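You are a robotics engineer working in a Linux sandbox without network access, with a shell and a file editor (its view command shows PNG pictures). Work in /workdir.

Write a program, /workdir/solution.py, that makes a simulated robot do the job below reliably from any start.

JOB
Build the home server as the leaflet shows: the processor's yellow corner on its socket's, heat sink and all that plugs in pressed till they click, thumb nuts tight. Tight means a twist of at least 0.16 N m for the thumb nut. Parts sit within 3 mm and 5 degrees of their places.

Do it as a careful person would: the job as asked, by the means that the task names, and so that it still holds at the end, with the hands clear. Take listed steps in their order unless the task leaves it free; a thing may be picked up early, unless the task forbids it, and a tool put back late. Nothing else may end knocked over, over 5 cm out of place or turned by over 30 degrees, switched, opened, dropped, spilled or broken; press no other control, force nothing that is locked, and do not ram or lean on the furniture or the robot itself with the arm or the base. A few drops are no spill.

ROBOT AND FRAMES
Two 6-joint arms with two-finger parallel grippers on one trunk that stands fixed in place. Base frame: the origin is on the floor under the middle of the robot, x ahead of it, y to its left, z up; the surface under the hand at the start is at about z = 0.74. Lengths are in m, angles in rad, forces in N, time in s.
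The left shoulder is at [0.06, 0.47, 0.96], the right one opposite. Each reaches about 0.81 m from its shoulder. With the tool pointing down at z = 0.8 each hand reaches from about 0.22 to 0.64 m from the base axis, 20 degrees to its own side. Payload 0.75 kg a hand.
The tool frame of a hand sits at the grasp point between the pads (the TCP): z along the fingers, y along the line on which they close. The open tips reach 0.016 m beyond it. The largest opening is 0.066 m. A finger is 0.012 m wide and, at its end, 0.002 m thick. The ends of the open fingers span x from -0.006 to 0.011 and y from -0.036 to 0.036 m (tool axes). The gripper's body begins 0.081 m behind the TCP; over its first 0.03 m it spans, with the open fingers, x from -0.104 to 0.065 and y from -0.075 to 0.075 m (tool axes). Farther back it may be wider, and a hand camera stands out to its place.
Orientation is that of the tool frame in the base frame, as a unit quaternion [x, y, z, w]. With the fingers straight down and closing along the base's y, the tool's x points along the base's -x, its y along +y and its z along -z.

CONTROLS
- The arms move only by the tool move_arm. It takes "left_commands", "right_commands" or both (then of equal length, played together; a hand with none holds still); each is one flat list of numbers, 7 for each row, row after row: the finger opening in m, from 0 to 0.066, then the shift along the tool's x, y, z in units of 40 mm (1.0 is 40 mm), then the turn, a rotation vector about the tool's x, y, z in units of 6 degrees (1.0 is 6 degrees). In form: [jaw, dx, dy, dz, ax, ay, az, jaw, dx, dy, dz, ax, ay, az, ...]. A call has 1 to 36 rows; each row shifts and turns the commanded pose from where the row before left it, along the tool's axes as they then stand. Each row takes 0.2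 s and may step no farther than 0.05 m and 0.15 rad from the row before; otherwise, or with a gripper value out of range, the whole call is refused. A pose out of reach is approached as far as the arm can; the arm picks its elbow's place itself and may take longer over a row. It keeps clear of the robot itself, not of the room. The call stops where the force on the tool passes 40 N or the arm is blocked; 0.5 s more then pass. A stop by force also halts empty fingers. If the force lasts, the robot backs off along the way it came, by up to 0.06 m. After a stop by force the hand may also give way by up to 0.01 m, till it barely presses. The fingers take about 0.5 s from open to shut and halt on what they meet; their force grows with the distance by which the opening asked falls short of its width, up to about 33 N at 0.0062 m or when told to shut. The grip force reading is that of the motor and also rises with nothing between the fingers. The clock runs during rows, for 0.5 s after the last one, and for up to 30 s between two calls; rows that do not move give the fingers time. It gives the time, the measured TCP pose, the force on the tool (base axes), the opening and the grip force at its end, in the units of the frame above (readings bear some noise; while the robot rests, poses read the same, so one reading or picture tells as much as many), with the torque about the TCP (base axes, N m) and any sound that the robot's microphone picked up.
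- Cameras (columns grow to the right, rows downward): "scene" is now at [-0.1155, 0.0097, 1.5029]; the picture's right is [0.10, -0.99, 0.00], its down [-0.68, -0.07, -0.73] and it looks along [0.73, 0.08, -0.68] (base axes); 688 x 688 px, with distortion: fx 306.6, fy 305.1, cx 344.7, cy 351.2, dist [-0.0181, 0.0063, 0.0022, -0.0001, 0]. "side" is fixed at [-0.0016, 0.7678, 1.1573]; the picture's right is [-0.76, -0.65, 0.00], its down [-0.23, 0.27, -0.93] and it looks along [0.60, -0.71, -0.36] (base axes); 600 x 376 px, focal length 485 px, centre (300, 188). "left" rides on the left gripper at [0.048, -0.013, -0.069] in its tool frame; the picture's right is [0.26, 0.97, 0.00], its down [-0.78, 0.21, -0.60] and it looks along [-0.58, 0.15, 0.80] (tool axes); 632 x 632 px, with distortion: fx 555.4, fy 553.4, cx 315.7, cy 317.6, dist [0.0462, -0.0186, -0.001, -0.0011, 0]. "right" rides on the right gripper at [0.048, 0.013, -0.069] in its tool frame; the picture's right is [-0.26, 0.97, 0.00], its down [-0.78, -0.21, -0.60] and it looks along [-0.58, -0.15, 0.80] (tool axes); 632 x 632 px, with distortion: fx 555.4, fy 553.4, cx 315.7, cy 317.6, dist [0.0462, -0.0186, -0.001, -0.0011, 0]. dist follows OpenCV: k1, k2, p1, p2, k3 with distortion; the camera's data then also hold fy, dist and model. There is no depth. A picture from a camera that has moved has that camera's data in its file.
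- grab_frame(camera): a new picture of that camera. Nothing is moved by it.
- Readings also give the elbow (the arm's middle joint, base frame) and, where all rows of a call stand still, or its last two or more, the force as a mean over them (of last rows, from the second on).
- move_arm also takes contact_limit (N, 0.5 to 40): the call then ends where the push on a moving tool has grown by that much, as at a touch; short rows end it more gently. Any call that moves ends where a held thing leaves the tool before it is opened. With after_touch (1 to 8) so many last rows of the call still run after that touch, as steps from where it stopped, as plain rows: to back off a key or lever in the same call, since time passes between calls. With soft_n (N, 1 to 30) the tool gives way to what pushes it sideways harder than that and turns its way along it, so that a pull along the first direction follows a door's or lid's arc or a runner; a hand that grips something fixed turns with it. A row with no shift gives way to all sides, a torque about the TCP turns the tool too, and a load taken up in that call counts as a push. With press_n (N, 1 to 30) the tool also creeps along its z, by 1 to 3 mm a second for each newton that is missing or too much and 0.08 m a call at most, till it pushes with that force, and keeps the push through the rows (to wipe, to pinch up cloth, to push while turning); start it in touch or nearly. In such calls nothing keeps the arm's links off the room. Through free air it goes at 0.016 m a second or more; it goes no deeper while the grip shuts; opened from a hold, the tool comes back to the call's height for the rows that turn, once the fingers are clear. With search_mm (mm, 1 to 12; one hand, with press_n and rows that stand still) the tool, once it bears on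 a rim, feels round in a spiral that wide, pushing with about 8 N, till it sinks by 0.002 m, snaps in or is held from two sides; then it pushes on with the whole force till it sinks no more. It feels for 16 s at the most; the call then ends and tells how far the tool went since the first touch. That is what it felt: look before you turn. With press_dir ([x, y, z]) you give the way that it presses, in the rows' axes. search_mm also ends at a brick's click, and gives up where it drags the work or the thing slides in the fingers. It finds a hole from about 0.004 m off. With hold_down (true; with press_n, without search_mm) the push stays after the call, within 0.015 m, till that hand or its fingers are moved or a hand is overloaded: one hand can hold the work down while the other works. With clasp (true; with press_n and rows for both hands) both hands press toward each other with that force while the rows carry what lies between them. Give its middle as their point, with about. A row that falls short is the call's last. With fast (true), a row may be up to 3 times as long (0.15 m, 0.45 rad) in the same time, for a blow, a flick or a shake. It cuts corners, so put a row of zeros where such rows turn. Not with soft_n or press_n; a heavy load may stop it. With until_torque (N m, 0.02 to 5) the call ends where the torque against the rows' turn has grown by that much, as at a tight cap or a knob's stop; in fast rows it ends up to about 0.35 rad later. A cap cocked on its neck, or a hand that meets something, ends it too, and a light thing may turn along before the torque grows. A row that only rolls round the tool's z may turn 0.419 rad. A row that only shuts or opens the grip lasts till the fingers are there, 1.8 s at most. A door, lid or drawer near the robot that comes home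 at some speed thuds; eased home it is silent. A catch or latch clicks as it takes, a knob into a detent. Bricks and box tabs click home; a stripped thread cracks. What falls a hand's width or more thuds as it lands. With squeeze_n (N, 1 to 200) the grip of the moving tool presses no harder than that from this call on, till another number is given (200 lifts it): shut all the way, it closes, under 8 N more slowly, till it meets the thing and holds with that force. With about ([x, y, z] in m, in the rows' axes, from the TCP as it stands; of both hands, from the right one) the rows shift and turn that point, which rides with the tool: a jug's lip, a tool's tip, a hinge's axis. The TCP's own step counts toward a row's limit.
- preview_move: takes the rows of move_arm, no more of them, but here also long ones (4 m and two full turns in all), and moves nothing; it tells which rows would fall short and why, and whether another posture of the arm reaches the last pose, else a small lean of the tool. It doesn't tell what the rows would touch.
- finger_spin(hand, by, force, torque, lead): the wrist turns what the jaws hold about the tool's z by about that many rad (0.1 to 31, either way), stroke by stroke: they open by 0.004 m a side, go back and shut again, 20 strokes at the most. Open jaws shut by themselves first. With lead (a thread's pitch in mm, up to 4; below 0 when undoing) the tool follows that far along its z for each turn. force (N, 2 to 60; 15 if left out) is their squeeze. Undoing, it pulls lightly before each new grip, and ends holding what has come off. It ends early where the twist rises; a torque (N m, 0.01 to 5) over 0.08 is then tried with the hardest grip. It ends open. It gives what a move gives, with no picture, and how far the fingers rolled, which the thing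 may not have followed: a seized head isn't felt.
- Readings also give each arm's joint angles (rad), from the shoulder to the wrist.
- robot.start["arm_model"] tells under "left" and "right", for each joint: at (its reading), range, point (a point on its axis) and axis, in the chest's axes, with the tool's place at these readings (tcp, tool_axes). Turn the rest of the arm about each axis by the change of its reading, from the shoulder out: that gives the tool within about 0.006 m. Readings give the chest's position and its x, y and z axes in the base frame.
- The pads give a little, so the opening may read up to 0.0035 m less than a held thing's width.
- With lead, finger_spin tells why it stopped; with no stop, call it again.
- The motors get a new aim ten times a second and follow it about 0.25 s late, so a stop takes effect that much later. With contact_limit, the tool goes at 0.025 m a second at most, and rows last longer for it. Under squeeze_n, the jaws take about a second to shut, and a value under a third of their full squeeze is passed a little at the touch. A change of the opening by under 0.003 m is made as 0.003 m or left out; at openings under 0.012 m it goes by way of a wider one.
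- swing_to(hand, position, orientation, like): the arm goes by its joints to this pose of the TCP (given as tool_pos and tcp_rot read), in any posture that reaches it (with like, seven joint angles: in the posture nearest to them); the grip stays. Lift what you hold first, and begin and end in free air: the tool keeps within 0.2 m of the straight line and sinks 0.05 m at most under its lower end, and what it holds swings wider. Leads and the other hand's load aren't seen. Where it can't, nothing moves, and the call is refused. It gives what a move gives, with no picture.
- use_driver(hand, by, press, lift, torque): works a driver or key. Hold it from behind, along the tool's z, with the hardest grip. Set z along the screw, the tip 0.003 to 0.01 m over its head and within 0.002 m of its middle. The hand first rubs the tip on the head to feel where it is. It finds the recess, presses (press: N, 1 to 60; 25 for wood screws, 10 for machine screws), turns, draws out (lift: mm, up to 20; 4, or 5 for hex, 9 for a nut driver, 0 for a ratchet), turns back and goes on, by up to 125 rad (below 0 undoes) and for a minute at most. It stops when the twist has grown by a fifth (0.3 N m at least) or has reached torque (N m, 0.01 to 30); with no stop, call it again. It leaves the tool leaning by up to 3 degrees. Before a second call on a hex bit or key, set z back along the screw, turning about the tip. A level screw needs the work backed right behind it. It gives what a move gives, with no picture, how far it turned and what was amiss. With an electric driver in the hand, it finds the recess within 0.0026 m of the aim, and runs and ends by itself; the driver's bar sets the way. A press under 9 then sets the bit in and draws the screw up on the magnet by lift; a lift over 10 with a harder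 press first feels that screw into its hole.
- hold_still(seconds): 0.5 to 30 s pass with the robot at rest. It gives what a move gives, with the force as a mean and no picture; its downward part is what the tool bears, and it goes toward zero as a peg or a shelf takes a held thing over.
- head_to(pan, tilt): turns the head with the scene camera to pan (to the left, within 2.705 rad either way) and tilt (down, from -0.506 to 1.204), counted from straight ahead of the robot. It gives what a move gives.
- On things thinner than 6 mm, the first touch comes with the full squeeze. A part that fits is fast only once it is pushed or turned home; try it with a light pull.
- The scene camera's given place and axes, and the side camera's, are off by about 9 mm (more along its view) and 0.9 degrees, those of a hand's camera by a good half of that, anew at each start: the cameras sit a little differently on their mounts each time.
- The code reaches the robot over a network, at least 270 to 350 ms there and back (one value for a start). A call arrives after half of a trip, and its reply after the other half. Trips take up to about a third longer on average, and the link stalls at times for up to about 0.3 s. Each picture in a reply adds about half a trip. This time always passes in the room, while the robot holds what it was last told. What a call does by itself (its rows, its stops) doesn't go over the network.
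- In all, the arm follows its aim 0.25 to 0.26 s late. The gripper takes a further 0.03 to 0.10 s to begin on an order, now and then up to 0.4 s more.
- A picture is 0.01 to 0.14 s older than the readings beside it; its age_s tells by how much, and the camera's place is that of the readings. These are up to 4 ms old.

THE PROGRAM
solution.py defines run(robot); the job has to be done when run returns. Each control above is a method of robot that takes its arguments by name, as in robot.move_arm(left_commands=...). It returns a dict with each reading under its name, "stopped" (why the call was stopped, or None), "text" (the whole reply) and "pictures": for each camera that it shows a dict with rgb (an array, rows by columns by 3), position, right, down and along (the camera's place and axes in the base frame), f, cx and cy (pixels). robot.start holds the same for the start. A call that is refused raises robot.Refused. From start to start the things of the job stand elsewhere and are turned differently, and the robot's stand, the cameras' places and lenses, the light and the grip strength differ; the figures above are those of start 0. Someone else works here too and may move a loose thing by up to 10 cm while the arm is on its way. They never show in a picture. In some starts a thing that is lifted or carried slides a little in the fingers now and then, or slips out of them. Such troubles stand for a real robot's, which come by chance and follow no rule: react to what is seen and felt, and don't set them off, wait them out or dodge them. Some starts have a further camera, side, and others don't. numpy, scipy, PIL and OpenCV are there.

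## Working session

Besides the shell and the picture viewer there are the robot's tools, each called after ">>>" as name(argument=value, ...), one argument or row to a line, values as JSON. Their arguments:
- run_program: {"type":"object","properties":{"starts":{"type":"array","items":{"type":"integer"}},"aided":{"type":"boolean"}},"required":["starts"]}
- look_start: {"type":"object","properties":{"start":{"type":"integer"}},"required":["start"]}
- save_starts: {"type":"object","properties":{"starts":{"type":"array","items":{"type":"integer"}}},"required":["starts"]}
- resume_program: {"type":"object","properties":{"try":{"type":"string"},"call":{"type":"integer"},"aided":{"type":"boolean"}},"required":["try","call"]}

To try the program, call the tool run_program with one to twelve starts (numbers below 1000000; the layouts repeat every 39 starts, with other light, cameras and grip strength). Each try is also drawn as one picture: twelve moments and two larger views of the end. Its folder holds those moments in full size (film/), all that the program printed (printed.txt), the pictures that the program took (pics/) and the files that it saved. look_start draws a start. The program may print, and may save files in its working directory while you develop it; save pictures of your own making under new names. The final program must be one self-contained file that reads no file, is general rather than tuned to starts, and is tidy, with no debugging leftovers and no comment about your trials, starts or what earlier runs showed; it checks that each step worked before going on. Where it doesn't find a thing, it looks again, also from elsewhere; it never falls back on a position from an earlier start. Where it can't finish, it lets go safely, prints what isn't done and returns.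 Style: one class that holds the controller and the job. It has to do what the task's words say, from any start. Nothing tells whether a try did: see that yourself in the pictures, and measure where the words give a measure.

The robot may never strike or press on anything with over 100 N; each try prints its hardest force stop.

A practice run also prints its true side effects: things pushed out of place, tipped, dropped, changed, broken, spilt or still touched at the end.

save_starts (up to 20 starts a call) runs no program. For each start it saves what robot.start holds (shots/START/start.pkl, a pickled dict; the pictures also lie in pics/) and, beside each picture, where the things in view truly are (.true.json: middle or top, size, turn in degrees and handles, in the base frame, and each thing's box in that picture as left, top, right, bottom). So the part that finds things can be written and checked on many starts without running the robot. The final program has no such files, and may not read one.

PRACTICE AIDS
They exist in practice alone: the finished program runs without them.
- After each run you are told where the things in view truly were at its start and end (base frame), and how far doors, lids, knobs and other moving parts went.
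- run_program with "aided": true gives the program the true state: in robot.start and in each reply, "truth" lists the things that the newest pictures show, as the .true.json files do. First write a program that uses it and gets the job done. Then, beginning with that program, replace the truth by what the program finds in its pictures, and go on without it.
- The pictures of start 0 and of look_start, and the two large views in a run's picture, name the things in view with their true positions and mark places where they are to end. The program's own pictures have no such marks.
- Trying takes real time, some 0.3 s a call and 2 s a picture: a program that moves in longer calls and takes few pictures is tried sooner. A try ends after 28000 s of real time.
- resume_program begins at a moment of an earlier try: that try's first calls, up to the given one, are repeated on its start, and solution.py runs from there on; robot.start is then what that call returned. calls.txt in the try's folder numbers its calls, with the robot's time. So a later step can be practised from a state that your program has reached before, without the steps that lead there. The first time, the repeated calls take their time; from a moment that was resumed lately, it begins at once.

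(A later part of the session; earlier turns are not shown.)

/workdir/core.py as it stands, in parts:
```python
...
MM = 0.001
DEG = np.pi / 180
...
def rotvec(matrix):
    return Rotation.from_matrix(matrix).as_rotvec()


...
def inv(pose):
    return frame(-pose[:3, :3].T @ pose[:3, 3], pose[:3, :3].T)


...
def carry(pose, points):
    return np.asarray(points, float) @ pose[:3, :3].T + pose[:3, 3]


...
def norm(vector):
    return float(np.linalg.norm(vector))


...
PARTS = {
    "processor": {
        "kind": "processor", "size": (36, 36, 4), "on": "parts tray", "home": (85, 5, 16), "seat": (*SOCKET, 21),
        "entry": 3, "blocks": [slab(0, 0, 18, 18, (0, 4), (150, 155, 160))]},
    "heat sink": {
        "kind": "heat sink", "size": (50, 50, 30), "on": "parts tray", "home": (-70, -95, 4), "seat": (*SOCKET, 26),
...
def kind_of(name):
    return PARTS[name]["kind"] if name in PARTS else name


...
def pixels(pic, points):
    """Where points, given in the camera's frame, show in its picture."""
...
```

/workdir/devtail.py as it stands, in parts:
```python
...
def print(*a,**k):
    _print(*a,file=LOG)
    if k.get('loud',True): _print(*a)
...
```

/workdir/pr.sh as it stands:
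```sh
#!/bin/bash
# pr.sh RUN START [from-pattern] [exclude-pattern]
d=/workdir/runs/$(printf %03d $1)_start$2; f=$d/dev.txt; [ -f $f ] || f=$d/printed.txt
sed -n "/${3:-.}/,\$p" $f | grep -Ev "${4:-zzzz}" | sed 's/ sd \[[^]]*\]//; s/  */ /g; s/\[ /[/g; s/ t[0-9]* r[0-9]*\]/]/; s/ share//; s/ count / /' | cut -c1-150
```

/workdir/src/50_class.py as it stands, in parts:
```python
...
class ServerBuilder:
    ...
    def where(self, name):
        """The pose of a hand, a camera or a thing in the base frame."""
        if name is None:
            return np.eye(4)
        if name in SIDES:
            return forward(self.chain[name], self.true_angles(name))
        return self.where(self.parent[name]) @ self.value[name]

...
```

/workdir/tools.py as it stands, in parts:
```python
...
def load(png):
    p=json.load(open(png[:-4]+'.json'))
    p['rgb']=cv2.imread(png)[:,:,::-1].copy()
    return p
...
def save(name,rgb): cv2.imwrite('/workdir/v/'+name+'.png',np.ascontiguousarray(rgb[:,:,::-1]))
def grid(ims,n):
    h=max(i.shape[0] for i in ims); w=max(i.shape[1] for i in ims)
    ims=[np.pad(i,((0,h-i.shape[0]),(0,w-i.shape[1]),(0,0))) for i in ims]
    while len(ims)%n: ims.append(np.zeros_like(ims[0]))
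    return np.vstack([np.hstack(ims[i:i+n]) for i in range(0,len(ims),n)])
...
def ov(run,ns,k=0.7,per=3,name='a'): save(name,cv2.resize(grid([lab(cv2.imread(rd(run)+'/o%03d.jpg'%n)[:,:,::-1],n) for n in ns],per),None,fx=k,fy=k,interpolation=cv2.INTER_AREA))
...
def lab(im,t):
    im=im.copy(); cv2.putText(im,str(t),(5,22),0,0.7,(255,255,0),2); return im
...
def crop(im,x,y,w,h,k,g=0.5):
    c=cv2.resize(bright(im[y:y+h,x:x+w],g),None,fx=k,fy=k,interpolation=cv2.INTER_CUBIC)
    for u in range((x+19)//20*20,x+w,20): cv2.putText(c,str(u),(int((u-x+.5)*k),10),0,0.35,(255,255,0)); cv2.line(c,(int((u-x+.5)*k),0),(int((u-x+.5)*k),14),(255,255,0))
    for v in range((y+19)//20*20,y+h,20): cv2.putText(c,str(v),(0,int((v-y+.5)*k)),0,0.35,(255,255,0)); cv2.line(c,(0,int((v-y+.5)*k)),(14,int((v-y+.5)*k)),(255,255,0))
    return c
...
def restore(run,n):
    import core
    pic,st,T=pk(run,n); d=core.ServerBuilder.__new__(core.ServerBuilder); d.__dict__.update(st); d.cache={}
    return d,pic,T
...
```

View /workdir/runs/032_start6/film.png

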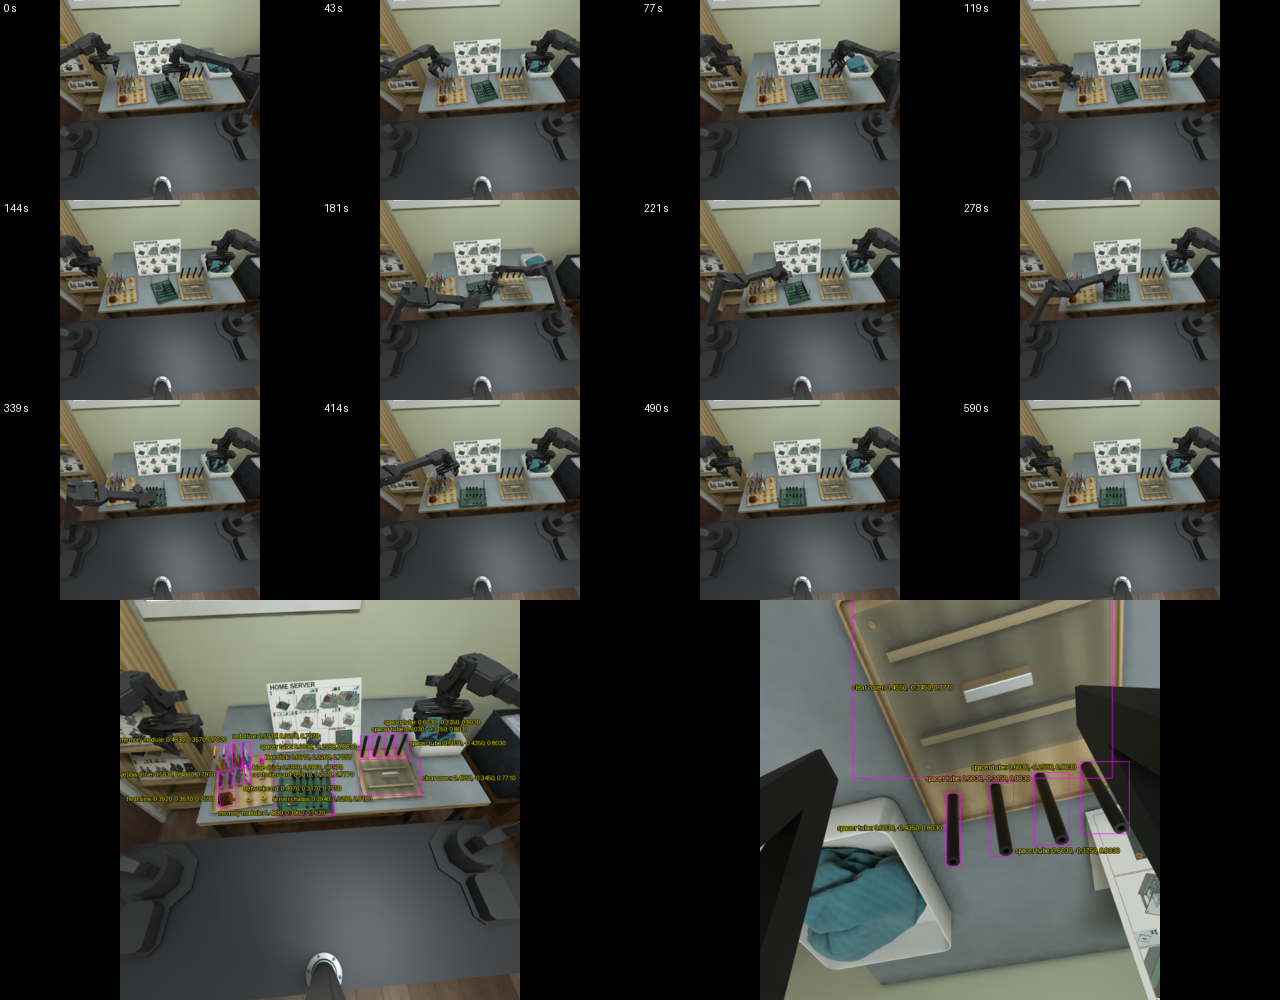

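```bash
cd /workdir && cat > q1.py <<'E'
import pickle,sys,numpy as np
np.set_printoptions(suppress=True,precision=3,linewidth=200)
run,start,a,b=sys.argv[1:5]
L=pickle.load(open(f'runs/{int(run):03d}_start{start}/log.pkl','rb'))
off=int(sys.argv[5]) if len(sys.argv)>5 else 0
for n in range(int(a),int(b)+1):
    k,ar,r=L[n-1-off]
    sides=[s for s in('left','right') if s+'_commands' in ar]
    print(n,k,{x:y for x,y in ar.items() if 'commands' not in x},'t',r.get('t'),r.get('stopped'),r.get('heard'))
    for s in sides:
        c=np.array(ar[s+'_commands']).reshape(-1,7)
        print('   ',s,len(c),'rows jaw',c[0,0],'len mm',np.round(np.linalg.norm(c[:,1:4],axis=1)*40).astype(int).tolist(),'deg',np.round(np.linalg.norm(c[:,4:],axis=1)*6).astype(int).tolist())
        print('    pos',r[s+'_tool_pos'],'F',r[s+'_force'],'gap',r[s+'_finger_gap'],'grip',r[s+'_grip_force'])
E
python3 q1.py 32 6 159 164; python3 q1.py 32 27 624 630; ./pr.sh 32 6 | grep "POS\|edge" | tail -5
```

```text
159 move_arm {} t 362.9 None None
    left 3 rows jaw 0.048 len mm [1, 0, 0] deg [0, 0, 0]
    pos [0.5069, 0.2126, 0.7716] F [-1.2, 1.7, 2.4] gap 0.0476 grip 0.0
160 move_arm {} t 364.3 None None
    left 3 rows jaw 0.048 len mm [0, 0, 0] deg [0, 0, 0]
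    pos [0.5067, 0.2126, 0.7714] F [-1.0, 1.2, 2.8] gap 0.0476 grip 0.1
161 move_arm {} t 366.0 None None
    left 1 rows jaw 0.0 len mm [0] deg [0]
    pos [0.5072, 0.2122, 0.7713] F [-4.1, 1.9, 3.9] gap 0.0348 grip 33.0
162 move_arm {} t 368.2 None None
    left 7 rows jaw 0.0 len mm [7, 7, 7, 7, 8, 8, 0] deg [1, 1, 1, 1, 0, 0, 0]
    pos [0.5066, 0.2123, 0.7962] F [-1.8, 1.2, -6.1] gap 0.0348 grip 33.1
163 move_arm {} t 374.5 stopped in row 23 (left hand): the held thing left the tool; the commanded pose is now the measured one thud, thud, thud
    left 28 rows jaw 0.0 len mm [0, 15, 15, 15, 15, 15, 15, 15, 15, 15, 15, 0, 24, 24, 24, 24, 24, 23, 23, 23, 23, 0, 13, 13, 2, 8, 0, 0] deg [0, 0, 0, 0, 0, 0, 0, 0, 0, 0, 0, 0, 1, 1, 1, 1, 1, 1, 1, 1, 1, 0, 1, 1, 0, 0, 0, 0]
    pos [0.348, 0.0714, 0.943] F [-0.6, 1.2, -0.6] gap 0.0 grip 26.2
164 move_arm {} t 375.8 None None
    left 2 rows jaw 0.0 len mm [0, 0] deg [0, 0]
    pos [0.348, 0.0714, 0.943] F [-1.0, 0.7, -1.2] gap 0.0 grip 26.2
624 grab_frame {'camera': 'left'} t None None None
625 move_arm {} t 1308.4 None None
    right 3 rows jaw 0.0 len mm [4, 0, 0] deg [1, 0, 0]
    pos [0.3596, 0.027, 1.0085] F [-9.7, -13.4, -5.0] gap 0.0101 grip 33.1
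626 move_arm {} t 1310.2 None None
    left 2 rows jaw 0.066 len mm [5, 0] deg [1, 0]
    pos [0.4434, 0.1581, 0.9816] F [0.3, -0.6, -1.0] gap 0.066 grip 0.0
627 move_arm {} t 1311.5 None None
    right 2 rows jaw 0.0 len mm [7, 0] deg [0, 0]
    pos [0.3596, 0.0267, 1.007] F [9.1, 14.0, 3.6] gap 0.0101 grip 33.2
628 move_arm {} t 1316.8 None None
    left 22 rows jaw 0.066 len mm [12, 12, 12, 12, 12, 12, 13, 13, 13, 13, 13, 13, 13, 13, 13, 13, 13, 13, 13, 3, 0, 0] deg [7, 7, 7, 7, 7, 7, 7, 7, 7, 7, 7, 7, 7, 7, 7, 7, 7, 7, 7, 2, 0, 0]
    pos [0.3519, 0.3701, 1.0555] F [9.2, -4.3, 4.3] gap 0.066 grip 0.1
629 move_arm {} t 1320.3 stopped in row 11 (right hand): the held thing left the tool; the commanded pose is now the measured one thud, thud
    right 20 rows jaw 0.0 len mm [25, 25, 25, 25, 24, 24, 24, 24, 23, 23, 23, 23, 22, 22, 22, 22, 21, 7, 0, 0] deg [5, 5, 5, 5, 5, 5, 5, 5, 5, 5, 5, 5, 5, 5, 5, 5, 5, 2, 0, 0]
    pos [0.4056, -0.2125, 1.0519] F [-1.6, -0.2, -0.7] gap 0.0 grip 24.3
630 move_arm {} t 1321.5 None None
    left 2 rows jaw 0.066 len mm [3, 0] deg [1, 0]
    pos [0.3513, 0.3702, 1.0553] F [-5.4, 1.5, -2.3] gap 0.066 grip 0.1
[35] POS clear cover [454.1 -339.5 757.2] yaw -89.3 tilt 0.2
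[54] POS parts tray [486.5 306.6 740.3] yaw -83.7 tilt 0.0
[85] POS chassis [443.4 0.4 739.7] yaw -165.6 tilt 0.0
[123] POS chassis [443.1 0.8 739.8] yaw -91.0 tilt 0.0
[151] POS chassis [389.4 34.0 739.8] yaw -90.4 tilt 0.0
```

```bash
cd /workdir && ./pr.sh 32 27 "MARK install far left spacer" | head -90
```

```text
[527] MARK install far left spacer tube
[527] MARK shove chassis
[529] HOLD chassis 12 of 12 left [-102.2 81.9 62.2] tilt 40 right [102.2 -81.9 62.2] tilt 40 goal [450.0 -100.0] -90.0
[531] pic 102 left chassis 0.65 96 move [-0.4 -0.0 0.0 -0.0 -0.0 0.1]
[533] settle 2 [8.8 -24.2 -9.0 -1.1 -1.5 -0.5] -> [-0.2 0.6 0.7 -0.0 -0.0 0.1]
[535] settle 1 [0.2 -2.4 0.3 -0.1 -0.2 0.0] -> [-1.3 0.5 -0.3 0.1 0.6 -0.1]
[537] pic 103 right chassis 0.65 130 move [-0.0 -1.8 0.2 0.0 0.1 0.0]
[539] settle 2 [-6.6 20.6 -16.9 1.1 -0.9 0.4] -> [-0.2 -0.5 0.5 -0.1 0.5 0.3]
[540] settle 0 [0.9 0.1 1.0 0.0 0.2 -0.1] -> [0.9 0.1 1.0 0.0 0.2 -0.1]
[542] haul left pull [0. 0.] F [-4.8 2.5 3.7] gap 5.5 at [535.0 186.6 794.0]
[542] haul right pull [0. 0.] F [-9.6 -9.2 2.9] gap 5.5 at [369.3 -12.3 793.5]
[543] haul left pull [2. -2.4] F [-15.1 8. 4.7] gap 5.5 at [536.6 178.2 793.3]
[543] haul right pull [-2.4 -5.5] F [12. 18.8 -9.9] gap 5.5 at [368.2 -18.4 793.5]
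[544] haul left pull [2.8 -3.4] F [-10.7 7.1 2.2] gap 5.7 at [535.3 155.7 792.7]
[544] haul right pull [-3.4 -8.5] F [10.5 17.6 -7.6] gap 5.5 at [365.4 -39.4 793.9]
[545] haul left pull [3.2 -3.6] F [-12.7 11.1 4.3] gap 5.3 at [533.3 134.5 792.1]
[545] haul right pull [-3. -8.3] F [11.8 18.3 -7.4] gap 5.7 at [366.3 -62.6 793.9]
[546] haul left pull [3.5 -3.7] F [-11.1 8.8 0.4] gap 2.5 at [533.0 117.2 791.8]
[546] haul right pull [-3.7 -9.8] F [8.4 16.2 -7.2] gap 5.5 at [367.5 -77.3 793.8]
[547] haul left pull [3.9 -3.6] F [-14.2 10.2 4.7] gap 2.3 at [531.7 98.4 791.7]
[547] haul right pull [-3.9 -10. ] F [10.8 17. -10.1] gap 5.7 at [368.6 -97.4 793.9]
[548] haul left pull [3.9 -3.4] F [-12.2 7.7 -0.5] gap 2.3 at [533.1 82.6 791.4]
[548] haul right pull [-5. -11.3] F [9.7 17.2 -4.2] gap 5.7 at [369.1 -112.6 794.0]
[549] haul left pull [3.6 -2.9] F [-13.5 8.8 1.2] gap 2.3 at [532.7 64.4 791.4]
[549] haul right pull [-5.7 -11.9] F [12. 17.6 -5.5] gap 5.7 at [369.0 -131.2 794.0]
[550] haul left pull [4.1 -3. ] F [-16.5 11.6 7.2] gap 2.3 at [531.1 47.7 791.4]
[550] haul right pull [-6.3 -12.1] F [11.9 18.8 -3.2] gap 5.7 at [368.6 -148.8 794.3]
[551] haul left pull [3.9 -2.4] F [-17.7 13.4 6. ] gap 2.3 at [531.5 29.3 791.0]
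[551] haul right pull [-6.4 -11.9] F [11.6 16.9 -2.6] gap 5.7 at [366.8 -166.0 794.2]
[552] haul left pull [3.5 -1.7] F [-19.7 13.6 5.3] gap 2.3 at [531.6 12.2 791.0]
[552] haul right pull [-6.7 -11.8] F [12.9 17.7 -4.3] gap 5.7 at [367.3 -183.3 794.3]
[562] pic 104 scene chassis 0.56 383 move [-6.9 0.1 0.5 0.0 0.1 0.9]
[562] POS chassis [448.3 -98.3 740.2] yaw -88.7 tilt 0.0
[562] GRIP right far left spacer tube merit 1.51 [1.3 0.8 112.1] tilt 42
[564] pic 105 right cover tray 0.87 111 move [0.2 -2.0 -0.5 -0.3 -0.1 -0.2]
[564] pic 105 right far left spacer tube 0.94 73 move [-1.2 -0.5 0.5 0.1 -0.0 0.0]
[566] settle 2 [10.7 -16.3 -12.7 -0.1 -0.9 -0.6] -> [0.3 -0.0 0.6 0.5 -0.6 0.4]
[570] settle 3 [2.6 1.4 2.5 0.2 -0.5 -0.1] -> [-0.1 -0.1 -1.6 -0.6 0.5 -0.0]
[575] pic 106 left chassis 0.67 171 move [-5.5 0.7 1.0 0.2 -0.1 0.1]
[577] pic 107 left chassis 0.67 180 move [0.3 0.2 0.3 0.0 0.0 0.0]
[577] pic 107 left far left spacer tube 0.93 61 move [0.1 1.5 -1.2 0.1 0.1 0.0]
[577] pic 107 left far left spacer tube 0.94 62 move [0.0 0.5 -2.0 0.1 0.1 0.3]
[580] settle 3 [2.2 3.2 -13.9 -0.3 0.0 0.0] -> [0.8 2.3 1.5 -0.9 0.7 0.1]
[582] pic 108 left chassis 0.69 281 move [-0.1 -0.9 -0.7 -0.1 0.1 0.0]
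[582] pic 108 left far left spacer tube 0.98 62 move [-0.5 -0.8 -0.7 -0.4 0.2 0.1]
[582] pic 108 left far left spacer tube 0.98 62 move [-0.3 -1.1 -1.0 -0.8 -0.1 0.9]
[586] settle 4 [1.0 2.5 -1.8 -0.5 0.6 -0.0] -> [1.2 1.9 1.1 -1.1 0.6 0.0]
[587] bear [0. 0. 0.] F [13.6 15.1 1.7] [0.1 0.3 130.1 1.1 -0.7 -0.1] gap 13.1
[588] bear [-0. -0. -4.] F [4.3 5.8 -0.9] [-4.0 -2.7 124.3 0.6 0.2 -0.3] gap 13.1
[590] pic 109 left chassis 0.66 269 move [-0.1 -0.4 -0.4 -0.1 0.1 0.0]
[590] pic 109 left far left spacer tube 0.99 61 move [-0.0 0.3 0.0 0.1 -0.0 -0.0]
[590] pic 109 left far left spacer tube 0.99 62 move [0.1 0.3 -0.1 0.1 -0.1 -0.0]
[595] pic 110 left chassis 0.57 141 move [0.0 -0.3 -0.2 -0.0 0.1 -0.0]
[595] pic 110 left far left spacer tube 0.82 60 move [-0.2 -0.5 0.8 -0.3 -0.4 -0.4]
[595] SITS far left spacer tube True [-0.2 -0.5 0.8 -0.3 -0.4 -0.4]
[595] truth spacer tube 0.0 0 in chassis [-102.2 81.6 67.0]
[595] truth spacer tube -88.0 0 in chassis [293.2 172.9 63.0]
[595] truth spacer tube -88.0 0 in chassis [353.2 172.8 63.0]
[595] truth spacer tube -88.0 0 in chassis [413.3 172.7 63.0]
[595] MARK install near left spacer tube
[596] GRIP right near left spacer tube merit 1.46 [0.0 4.7 111.4] tilt 18
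[598] pic 111 right cover tray 0.63 71 move [1.7 1.9 -1.6 -0.1 0.0 0.0]
[598] pic 111 right near left spacer tube 0.72 53 move [-0.0 -0.3 0.4 0.1 -0.1 0.0]
[600] settle 2 [4.1 2.8 -33.8 0.2 0.8 0.5] -> [0.9 0.3 3.8 -0.1 0.1 -0.2]
[603] settle 2 [3.6 0.3 1.6 -0.1 -0.2 0.2] -> [-0.5 -0.1 0.8 0.0 0.4 0.0]
[609] pic 112 left chassis 0.67 194 move [-0.4 0.4 0.2 -0.0 -0.0 0.2]
[610] pic 113 left chassis 0.67 192 move [-0.2 0.1 0.1 0.0 -0.0 0.0]
[610] pic 113 left near left spacer tube 0.48 30 move [2.0 -2.0 -0.3 -0.3 -0.3 0.2]
[610] pic 113 left near left spacer tube 0.83 54 move [-3.7 -11.4 -5.1 -1.1 1.1 0.2]
[612] settle 2 [3.3 9.8 -4.6 1.0 -1.1 -0.3] -> [0.5 1.6 -1.3 -1.0 0.4 -0.0]
[612] TRAVEL risk 1.09
Trouble: the left hand has no clear way
[612] REGROUP near left spacer tube
[612] MARK regroup
[617] pic 114 scene chassis 0.55 395 move [0.7 -0.1 -0.2 -0.0 0.0 -0.1]
[619] pic 115 left chassis 0.70 324 move [2.3 0.3 0.9 0.0 -0.1 -0.3]
[619] MARK install near left spacer tube
[623] pic 116 left chassis 0.62 176 move [-1.2 0.1 -0.1 0.0 0.0 0.2]
[624] pic 117 left chassis 0.62 179 move [-0.2 0.1 0.1 0.0 -0.0 0.1]
[624] pic 117 left near left spacer tube 0.76 50 move [0.2 -0.7 -0.3 -0.3 -0.0 0.0]
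[624] pic 117 left near left spacer tube 0.76 51 move [-1.1 -2.9 -3.5 -1.0 0.4 -0.4]
[625] settle 1 [1.9 -0.3 -2.1 0.8 -0.6 0.3] -> [-0.0 -2.0 -0.4 1.0 -0.2 -0.1]
[625] TRAVEL risk 1.05
Trouble: the left hand has no clear way
[625] REGROUP near left spacer tube
[625] MARK regroup
 !call 629 move_arm stopped in row 11 (right hand): the held thing left the tool; the commanded pose is now the measured one
 !heard 629 thud, thud
Trouble: the right hand was stopped on its way
[629] REGROUP near left spacer tube
```

```bash
cd /workdir && cat runs/032_start6/printed.txt | tail -20 | cut -c1-400; ls runs/032_start6 | grep -v "^[opc][0-9]"; sed -n 158,166p runs/032_start6/calls.txt | cut -c1-250
```

```text
   !call 163 move_arm stopped in row 23 (left hand): the held thing left the tool; the commanded pose is now the measured one
   !heard 163 thud, thud, thud
Trouble: the left hand was stopped on its way
[163 t374 r288] REGROUP processor
Trouble: the processor is not to be found
[178 t425 r345] REGROUP processor
Trouble: the processor is not to be found
[191 t474 r389] REGROUP processor
Trouble: the processor is not to be found
[204 t523 r430] REGROUP processor
Trouble: the processor is not to be found
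Stopped: the processor could not be fitted. Not done: processor, heat sink, first memory module, second memory module, controller card, network card, boot stick, grey drive, blue drive, yellow drive, red drive, far left spacer tube, near left spacer tube, far right spacer tube, near right spacer tube, clear cover, far right thumb nut, near right thumb nut, near left thumb nut, far left thumb nut.
[221 t589 r479] end
calls.txt
dev.txt
film
film.png
log.pkl
pics
printed.txt
solution.py
158 361.4 s move_arm
159 362.9 s move_arm
160 364.3 s move_arm
161 366.0 s move_arm
162 368.2 s move_arm
163 374.5 s move_arm
164 375.8 s move_arm
165 377.0 s move_arm
166 379.2 s move_arm
```

```bash
cd /workdir && cat tools.py | head -70; python3 -c "
from tools import *
ov((32,27),[111,113,117,112],2)"; python3 q1.py 32 27 603 623
```

```text
import numpy as np, cv2, json, pickle, glob, os
def load(png):
    p=json.load(open(png[:-4]+'.json'))
    p['rgb']=cv2.imread(png)[:,:,::-1].copy()
    return p
def camT(p):
    Rm=np.c_[p['right'],p['down'],p['along']]
    u,_,vt=np.linalg.svd(Rm)
    T=np.eye(4); T[:3,:3]=u@vt; T[:3,3]=p['position']; return T
def proj(p,P,T=None):
    T=camT(p) if T is None else T
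    Q=(np.asarray(P,float)-T[:3,3])@T[:3,:3]
    x=Q[...,0]/Q[...,2]; y=Q[...,1]/Q[...,2]
    k1,k2,p1,p2,k3=p.get('dist',[0]*5)
    r2=x*x+y*y; s=1+r2*(k1+r2*(k2+r2*k3))
    xd=x*s+2*p1*x*y+p2*(r2+2*x*x); yd=y*s+p1*(r2+2*y*y)+2*p2*x*y
    return np.stack([p['f']*xd+p['cx'],p.get('fy',p['f'])*yd+p['cy']],-1)
def rays(p,uv):
    K=np.array([[p['f'],0,p['cx']],[0,p.get('fy',p['f']),p['cy']],[0,0,1]])
    n=cv2.undistortPoints(np.asarray(uv,float).reshape(-1,1,2),K,np.array(p.get('dist',[0]*5),float)).reshape(-1,2)
    return np.c_[n,np.ones(len(n))]
def onplane(p,uv,z,T=None):
    T=camT(p) if T is None else T
    d=rays(p,uv)@T[:3,:3].T
    return T[:3,3]+d*((z-T[2,3])/d[:,2])[:,None]
def top(p,z,x0,x1,y0,y1,res,T=None):
    xs=np.arange(x1,x0,-res); ys=np.arange(y1,y0,-res)
    X,Y=np.meshgrid(xs,ys,indexing='ij')
    uv=proj(p,np.stack([X,Y,np.full_like(X,z)],-1),T).astype(np.float32)
    return cv2.remap(p['rgb'],uv[...,0],uv[...,1],cv2.INTER_CUBIC)
def save(name,rgb): cv2.imwrite('/workdir/v/'+name+'.png',np.ascontiguousarray(rgb[:,:,::-1]))
def grid(ims,n):
    h=max(i.shape[0] for i in ims); w=max(i.shape[1] for i in ims)
    ims=[np.pad(i,((0,h-i.shape[0]),(0,w-i.shape[1]),(0,0))) for i in ims]
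    while len(ims)%n: ims.append(np.zeros_like(ims[0]))
    return np.vstack([np.hstack(ims[i:i+n]) for i in range(0,len(ims),n)])
def rd(run): return glob.glob('/workdir/runs/%03d_start%s'%(run if isinstance(run,tuple) else (run,'*')))[0]
def ov(run,ns,k=0.7,per=3,name='a'): save(name,cv2.resize(grid([lab(cv2.imread(rd(run)+'/o%03d.jpg'%n)[:,:,::-1],n) for n in ns],per),None,fx=k,fy=k,interpolation=cv2.INTER_AREA))
def pk(run,n):
    pic,st,T=pickle.load(open(rd(run)+f'/p{n:03d}.pkl','rb'))
    if 'jpg' in pic:
        import core
        pic['rgb']=cv2.imdecode(pic['jpg'],1); st['cov']=st['cov'].astype(float); st['stand']=core.skin(core.STAND,15)
        if pic['hid'] is not None: pic['hidden']=cv2.imdecode(pic['hid'],0)
    return pic,st,T
def lab(im,t):
    im=im.copy(); cv2.putText(im,str(t),(5,22),0,0.7,(255,255,0),2); return im
def bright(im,g=0.7): return (255*(im/255.)**g).astype(np.uint8)
def crop(im,x,y,w,h,k,g=0.5):
    c=cv2.resize(bright(im[y:y+h,x:x+w],g),None,fx=k,fy=k,interpolation=cv2.INTER_CUBIC)
    for u in range((x+19)//20*20,x+w,20): cv2.putText(c,str(u),(int((u-x+.5)*k),10),0,0.35,(255,255,0)); cv2.line(c,(int((u-x+.5)*k),0),(int((u-x+.5)*k),14),(255,255,0))
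    for v in range((y+19)//20*20,y+h,20): cv2.putText(c,str(v),(0,int((v-y+.5)*k)),0,0.35,(255,255,0)); cv2.line(c,(0,int((v-y+.5)*k)),(14,int((v-y+.5)*k)),(255,255,0))
    return c
def plan(p,T,z,x0,x1,y0,y1,res=0.25,g=0.6,step=10):
    """view of plane z (mm, body frame; T = camera in body) with a mm grid"""
    xs=np.arange(x0,x1,res); ys=np.arange(y1,y0,-res)
    X,Y=np.meshgrid(xs,ys)
    uv=proj(p,np.stack([X,Y,np.full_like(X,z)],-1)/1000,T).astype(np.float32)
    im=bright(cv2.remap(p['rgb'],uv[...,0],uv[...,1],cv2.INTER_CUBIC),g)
    for x in range(int(np.ceil(x0/step))*step,int(x1),step):
        u=int(round((x-x0)/res)); cv2.putText(im,str(x),(u-8,10),0,0.33,(255,255,0))
        for y in range(int(np.ceil(y0/step))*step,int(y1),step):
            v=int(round((y1-y)/res)); cv2.drawMarker(im,(u,v),(255,0,0),0,3)
    for y in range(int(np.ceil(y0/step))*step,int(y1),step): cv2.putText(im,str(y),(0,int(round((y1-y)/res))+3),0,0.33,(255,255,0))
    return im
def restore(run,n):
    import core
    pic,st,T=pk(run,n); d=core.ServerBuilder.__new__(core.ServerBuilder); d.__dict__.update(st); d.cache={}
    return d,pic,T
def scatter(sets,title='',w=520,h=380):
603 move_arm {} t 1248.5 None None
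    right 3 rows jaw 0.026000000000000002 len mm [3, 0, 0] deg [1, 0, 0]
    pos [0.636, -0.4422, 0.8571] F [-8.4, -0.4, 0.2] gap 0.0262 grip 0.1
604 move_arm {} t 1249.7 None None
    right 1 rows jaw 0.0 len mm [0] deg [0]
    pos [0.6365, -0.4411, 0.8572] F [-4.3, -1.0, 1.4] gap 0.011 grip 33.1
605 move_arm {} t 1252.2 None None
    right 8 rows jaw 0.0 len mm [6, 6, 6, 6, 6, 8, 8, 0] deg [0, 0, 0, 0, 0, 0, 0, 0]
    pos [0.6359, -0.4409, 0.8857] F [1.3, -0.1, -6.3] gap 0.0103 grip 33.4
606 move_arm {} t 1260.7 None None
    right 36 rows jaw 0.0 len mm [1, 15, 15, 15, 15, 15, 15, 15, 2, 15, 15, 0, 24, 24, 24, 24, 24, 24, 24, 24, 24, 24, 24, 24, 24, 24, 24, 24, 24, 24, 24, 24, 24, 24, 24, 0] deg [0, 0, 0, 0, 0, 0, 0, 0, 2, 0, 0, 0, 4, 4, 4, 4, 4, 4, 4, 4, 4, 4, 4, 4, 4, 4, 4, 4, 4, 4, 4, 4, 4, 4, 4, 0]
    pos [0.3579, 0.0173, 1.0346] F [5.5, 6.7, 2.2] gap 0.0103 grip 33.3
607 move_arm {} t 1262.6 None None
    right 5 rows jaw 0.0 len mm [4, 7, 5, 0, 0] deg [1, 0, 0, 0, 0]
    pos [0.3568, 0.0158, 1.0122] F [12.9, 16.2, 3.9] gap 0.0103 grip 32.5
608 move_arm {} t 1267.9 None None
    left 22 rows jaw 0.066 len mm [13, 13, 13, 13, 13, 13, 13, 13, 13, 13, 13, 13, 12, 12, 12, 12, 12, 12, 11, 3, 0, 0] deg [7, 7, 7, 7, 7, 7, 7, 7, 7, 7, 7, 7, 7, 7, 7, 7, 7, 7, 7, 2, 0, 0]
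    pos [0.444, 0.1629, 0.981] F [-14.2, 6.2, -2.0] gap 0.066 grip 0.1
609 grab_frame {'camera': 'left'} t None None None
610 grab_frame {'camera': 'left'} t None None None
611 move_arm {} t 1271.2 None None
    right 3 rows jaw 0.0 len mm [9, 0, 0] deg [2, 0, 0]
    pos [0.3615, 0.0232, 1.0104] F [11.2, 15.3, 3.2] gap 0.0103 grip 33.3
612 move_arm {} t 1272.6 None None
    right 3 rows jaw 0.0 len mm [3, 0, 0] deg [1, 0, 0]
    pos [0.3592, 0.0237, 1.0092] F [10.4, 13.2, 2.8] gap 0.0103 grip 33.0
613 move_arm {} t 1274.5 None None
    left 2 rows jaw 0.066 len mm [5, 0] deg [1, 0]
    pos [0.444, 0.1624, 0.9814] F [-5.1, 2.9, -3.0] gap 0.066 grip 0.2
614 move_arm {} t 1275.8 None None
    right 2 rows jaw 0.0 len mm [8, 0] deg [1, 0]
    pos [0.3583, 0.0237, 1.0081] F [-5.1, -7.6, -3.3] gap 0.0103 grip 33.3
615 move_arm {} t 1281.1 None None
    left 22 rows jaw 0.066 len mm [11, 12, 12, 12, 12, 12, 12, 12, 13, 13, 13, 13, 13, 13, 13, 13, 13, 13, 13, 3, 0, 0] deg [7, 7, 7, 7, 7, 7, 7, 7, 7, 7, 7, 7, 7, 7, 7, 7, 7, 7, 7, 2, 0, 0]
    pos [0.3518, 0.3667, 1.0565] F [9.3, -3.7, 4.1] gap 0.066 grip 0.0
616 move_arm {} t 1286.0 None None
    right 20 rows jaw 0.0 len mm [25, 25, 25, 24, 24, 24, 24, 23, 23, 23, 23, 22, 22, 22, 22, 21, 21, 7, 0, 0] deg [5, 5, 5, 5, 5, 5, 5, 5, 5, 5, 5, 5, 5, 5, 5, 5, 5, 2, 0, 0]
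    pos [0.3598, -0.3515, 1.0531] F [9.4, 4.7, 1.0] gap 0.0103 grip 32.8
617 grab_frame {'camera': 'scene'} t None None None
618 move_arm {} t 1290.5 None None
    left 14 rows jaw 0.066 len mm [35, 35, 36, 37, 37, 38, 38, 39, 39, 40, 41, 8, 0, 0] deg [5, 5, 5, 5, 5, 5, 5, 5, 5, 5, 5, 1, 0, 0]
    pos [0.3811, -0.0107, 0.9669] F [-11.9, 18.8, -5.5] gap 0.066 grip 0.1
619 grab_frame {'camera': 'left'} t None None None
620 move_arm {} t 1294.9 None None
    left 14 rows jaw 0.066 len mm [41, 40, 40, 39, 39, 38, 37, 37, 36, 36, 35, 7, 0, 0] deg [5, 5, 5, 5, 5, 5, 5, 5, 5, 5, 5, 1, 0, 0]
    pos [0.3512, 0.3717, 1.0566] F [5.9, -1.2, 1.7] gap 0.066 grip 0.0
621 move_arm {} t 1299.8 None None
    right 20 rows jaw 0.0 len mm [21, 22, 22, 22, 22, 23, 23, 23, 23, 24, 24, 24, 24, 25, 25, 25, 25, 8, 0, 0] deg [5, 5, 5, 5, 5, 5, 5, 5, 5, 5, 5, 5, 5, 5, 5, 5, 5, 2, 0, 0]
    pos [0.3574, 0.0246, 1.0101] F [-9.9, -14.0, -4.3] gap 0.0101 grip 33.2
622 move_arm {} t 1305.2 None None
    left 22 rows jaw 0.066 len mm [13, 13, 13, 13, 13, 13, 13, 13, 13, 13, 13, 13, 13, 13, 12, 12, 12, 12, 12, 3, 0, 0] deg [7, 7, 7, 7, 7, 7, 7, 7, 7, 7, 7, 7, 7, 7, 7, 7, 7, 7, 7, 2, 0, 0]
    pos [0.4432, 0.1582, 0.9815] F [-14.4, 6.2, -2.1] gap 0.066 grip 0.0
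623 grab_frame {'camera': 'left'} t None None None
```

```bash
cd /workdir && python3 -c "
from tools import *
ov((32,27),[111,113,117,105],0.8,2)"
```

```text
(no output)
```

View /workdir/v/a.png

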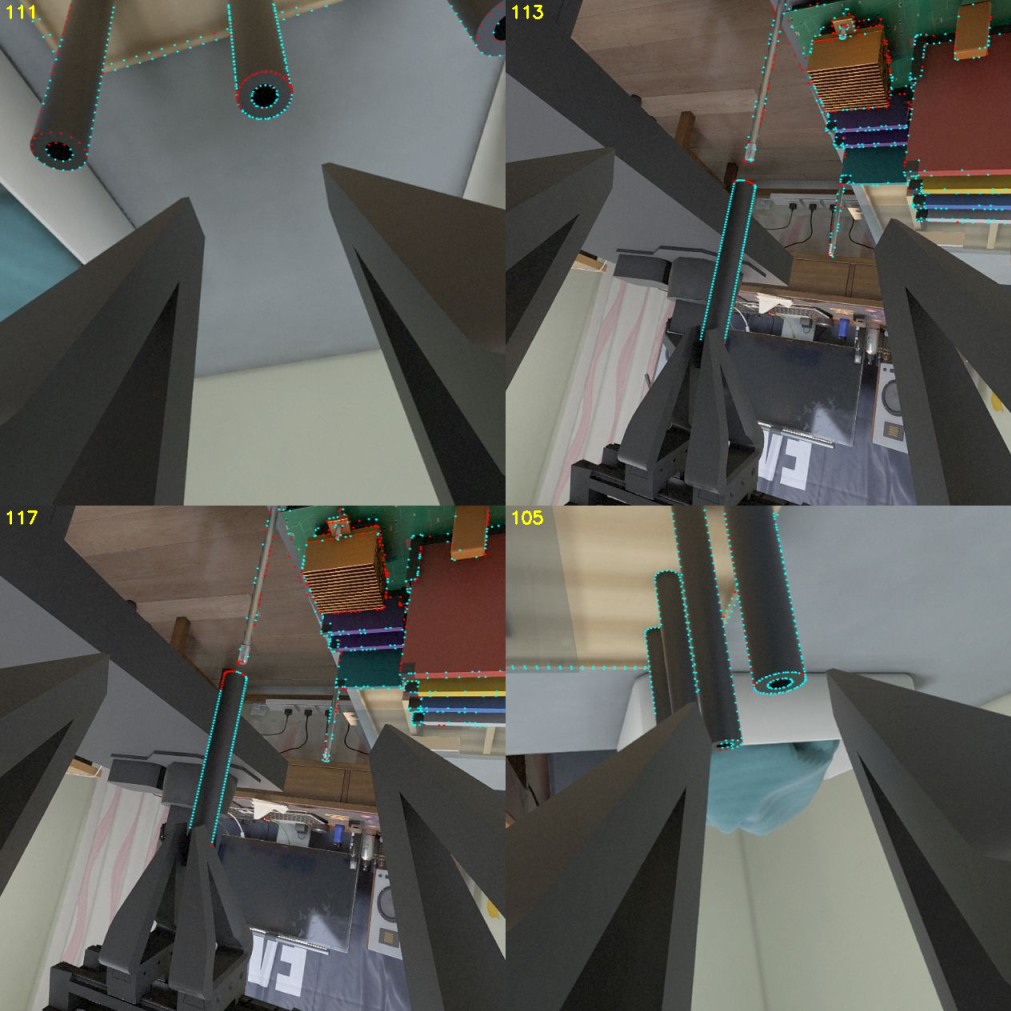

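```bash
cd /workdir && sed -n 70,120p tools.py; python3 -c "
from tools import *
ims=[]
for n,box in ((113,(190,370,150,150)),(117,(180,370,150,150)),(107,None),(108,None)):
    d,pic,T=restore((32,27),n)
    import core
    p=core.pixels(pic,core.carry(core.inv(d.where(pic['camera'])),d.where('right')[:3,3][None]))[0].astype(int)
    ims.append(lab(crop(pic['rgb'],p[0]-70,p[1]-70,140,140,4,0.45),n))
save('a',grid(ims,2))
"
```

```text
def scatter(sets,title='',w=520,h=380):
    im=np.full((h,w,3),255,np.uint8); X=np.concatenate([s[0] for s in sets]); Y=np.concatenate([s[1] for s in sets])
    x0,x1,y0,y1=X.min(),X.max()+1e-9,Y.min(),Y.max()+1e-9
    px=lambda x:int(45+(x-x0)/(x1-x0)*(w-60)); py=lambda y:int(h-25-(y-y0)/(y1-y0)*(h-50))
    for v in np.linspace(x0,x1,6): cv2.line(im,(px(v),0),(px(v),h),(220,)*3); cv2.putText(im,'%.3g'%v,(px(v)-15,h-8),0,0.4,(0,0,0))
    for v in np.linspace(y0,y1,6): cv2.line(im,(0,py(v)),(w,py(v)),(220,)*3); cv2.putText(im,'%.3g'%v,(2,py(v)),0,0.4,(0,0,0))
    for xs,ys,c in sets:
        for x,y in zip(xs,ys): cv2.circle(im,(px(x),py(y)),3,c,-1)
    cv2.putText(im,title,(w//2,15),0,0.5,(0,0,0)); return im
def overlay(p,f,g=0.6,k=1):
    import core
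    im=cv2.resize(bright(p['rgb'],g),None,fx=k,fy=k,interpolation=cv2.INTER_CUBIC)
    if 'edges' in f:
        for (u,v),h in zip((core.pixels(p,core.carry(f['pose'],f['edges']['points']))+0.5)*k-0.5,f['hit']): cv2.circle(im,(int(u*16),int(v*16)),14,(0,255,255) if h>0.4 else (255,0,0),-1,cv2.LINE_AA,4)
    return im
def around(p,f,k=2,g=0.6,m=20,size=None):
    import core
    uv=core.pixels(p,core.carry(f['pose'],f['edges']['points'])); a=np.maximum(uv.min(0)-m,0).astype(int); b=(uv.max(0)+m).astype(int)
    if size: k=size/(b-a).max()
    return overlay(p,f,g,k)[int(a[1]*k):int(b[1]*k),int(a[0]*k):int(b[0]*k)]
def wire(p,blocks,pose,k=4,g=0.6,m=15,size=None,color=(0,255,255)):
    import core, itertools
    segs=[]
    for b in blocks:
        if b['round']:
            c=(b['low']+b['high'])/2; r=(b['high']-b['low'])[0]/2; a=np.linspace(0,2*np.pi,25)
            for z in (b['low'][2],b['high'][2]): segs.append(np.c_[c[0]+r*np.cos(a),c[1]+r*np.sin(a),np.full(25,z)])
        else:
            C=np.array(list(itertools.product(*zip(b['low'],b['high']))))
            segs+=[np.linspace(C[i],C[j],5) for i in range(8) for j in range(i) if bin(i^j).count('1')==1]
    U=[core.pixels(p,core.carry(pose,s/1000)) for s in segs]; A=np.concatenate(U); h,w=p['rgb'].shape[:2]
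    a=np.clip(A.min(0)-m,0,[w-40,h-40]).astype(int); b=np.clip(A.max(0)+m,a+30,[w,h]).astype(int)
    if size: k=size/(b-a).max()
    im=cv2.resize(bright(p['rgb'][a[1]:b[1],a[0]:b[0]],g),None,fx=k,fy=k,interpolation=cv2.INTER_CUBIC); raw=im.copy()
    for u in U: cv2.polylines(im,[(((u-a+0.5)*k-0.5)*16).astype(np.int32)],False,color,1,cv2.LINE_AA,4)
    return im,raw
```

View /workdir/v/a.png

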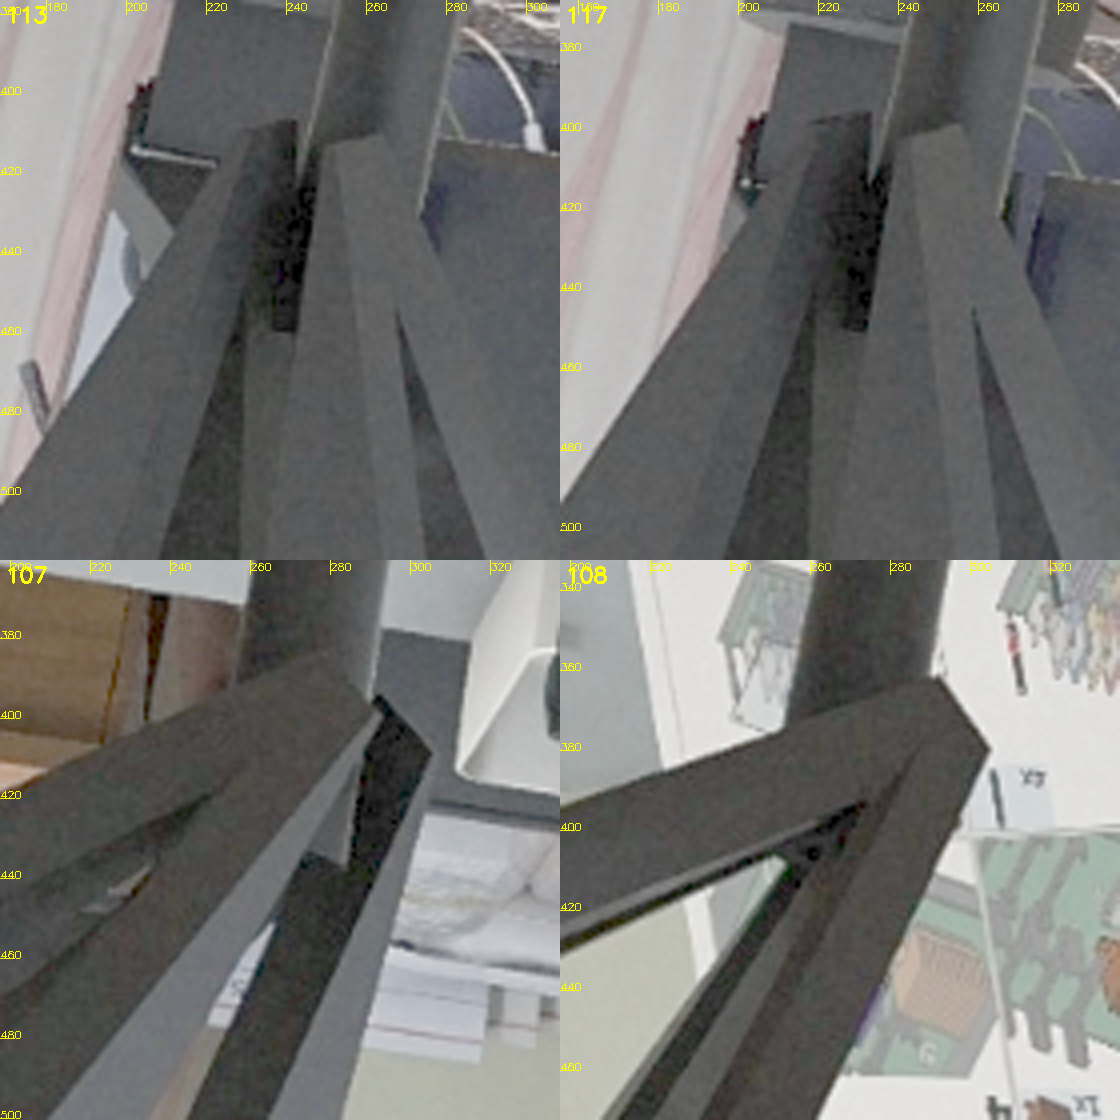

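```bash
cd /workdir && cat > q2.py <<'E'
import sys,glob,pickle,re,numpy as np
from core import *
np.set_printoptions(suppress=True,precision=1,linewidth=200)
kinds=sys.argv[1].split(',')
for d in sorted(glob.glob('runs/0*')):
    if int(d[5:8])<int(sys.argv[2]): continue
    first={};last={}
    for f in sorted(glob.glob(d+'/p[0-9]*.pkl')):
        pic,st,T=pickle.load(open(f,'rb'))
        for side,name in st['held'].items():
            if name and kind_of(name) in kinds:
                first.setdefault(name,(st['value'][name],st['gap'][side],side,f[-7:-4])); last[name]=(st['value'][name],st['gap'][side])
    for n in first:
        a,g,side,pn=first[n]; b,g2=last[n]; top=np.array([0,0,PARTS[n]['size'][2]-10 if kind_of(n)=='tube' else PARTS[n]['size'][2]/2])*MM
        print(d[5:],pn,n[:14].ljust(14),'tilt %2.0f'%(np.arccos(-a[2,2])/DEG),'gap %.1f %.1f'%(g*1e3,g2*1e3),'point',carry(a,top)*1e3,'->',carry(b,top)*1e3,'rot',rotvec(b[:3,:3]@a[:3,:3].T)/DEG)
E
python3 q2.py tube 20
```

```text
028_start21 093 far left space tilt 48 gap 13.4 13.4 point [3.1 0.  1.6] -> [ 1.2 -0.   3.9] rot [-0.3  0.   0.1]
028_start21 100 near left spac tilt 24 gap 13.4 13.4 point [ 5.4 -0.   0.3] -> [4.6 0.  1. ] rot [-0.1 -0.7  0.1]
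028_start21 107 far right spac tilt 18 gap 13.8 13.4 point [ 7.1 -0.   1.9] -> [6.5 0.  0.7] rot [-0.1  0.1 -0.3]
028_start21 118 near right spa tilt  0 gap 13.4 13.4 point [3.4 0.  0.1] -> [3.1 0.1 0.9] rot [-0.3 -0.6  0. ]
028_start35 102 far left space tilt 48 gap 13.1 13.1 point [4.2 0.  2.1] -> [ 3.7 -0.   2.9] rot [ 0.1  0.4 -0.4]
028_start35 109 near left spac tilt 30 gap 13.2 13.2 point [4.5 0.  2.5] -> [ 4.4 -0.1  2.3] rot [ 0.1  0.4 -0.1]
032_start27 106 far left space tilt 42 gap 13.1 13.1 point [ 5.3 -0.   3.5] -> [5.6 0.1 4.2] rot [ 0.   0.3 -0.1]
032_start27 112 near left spac tilt 19 gap 10.3 10.1 point [6.3 0.  0.8] -> [16.6  0.3  2.2] rot [-1.   1.   0.1]
```

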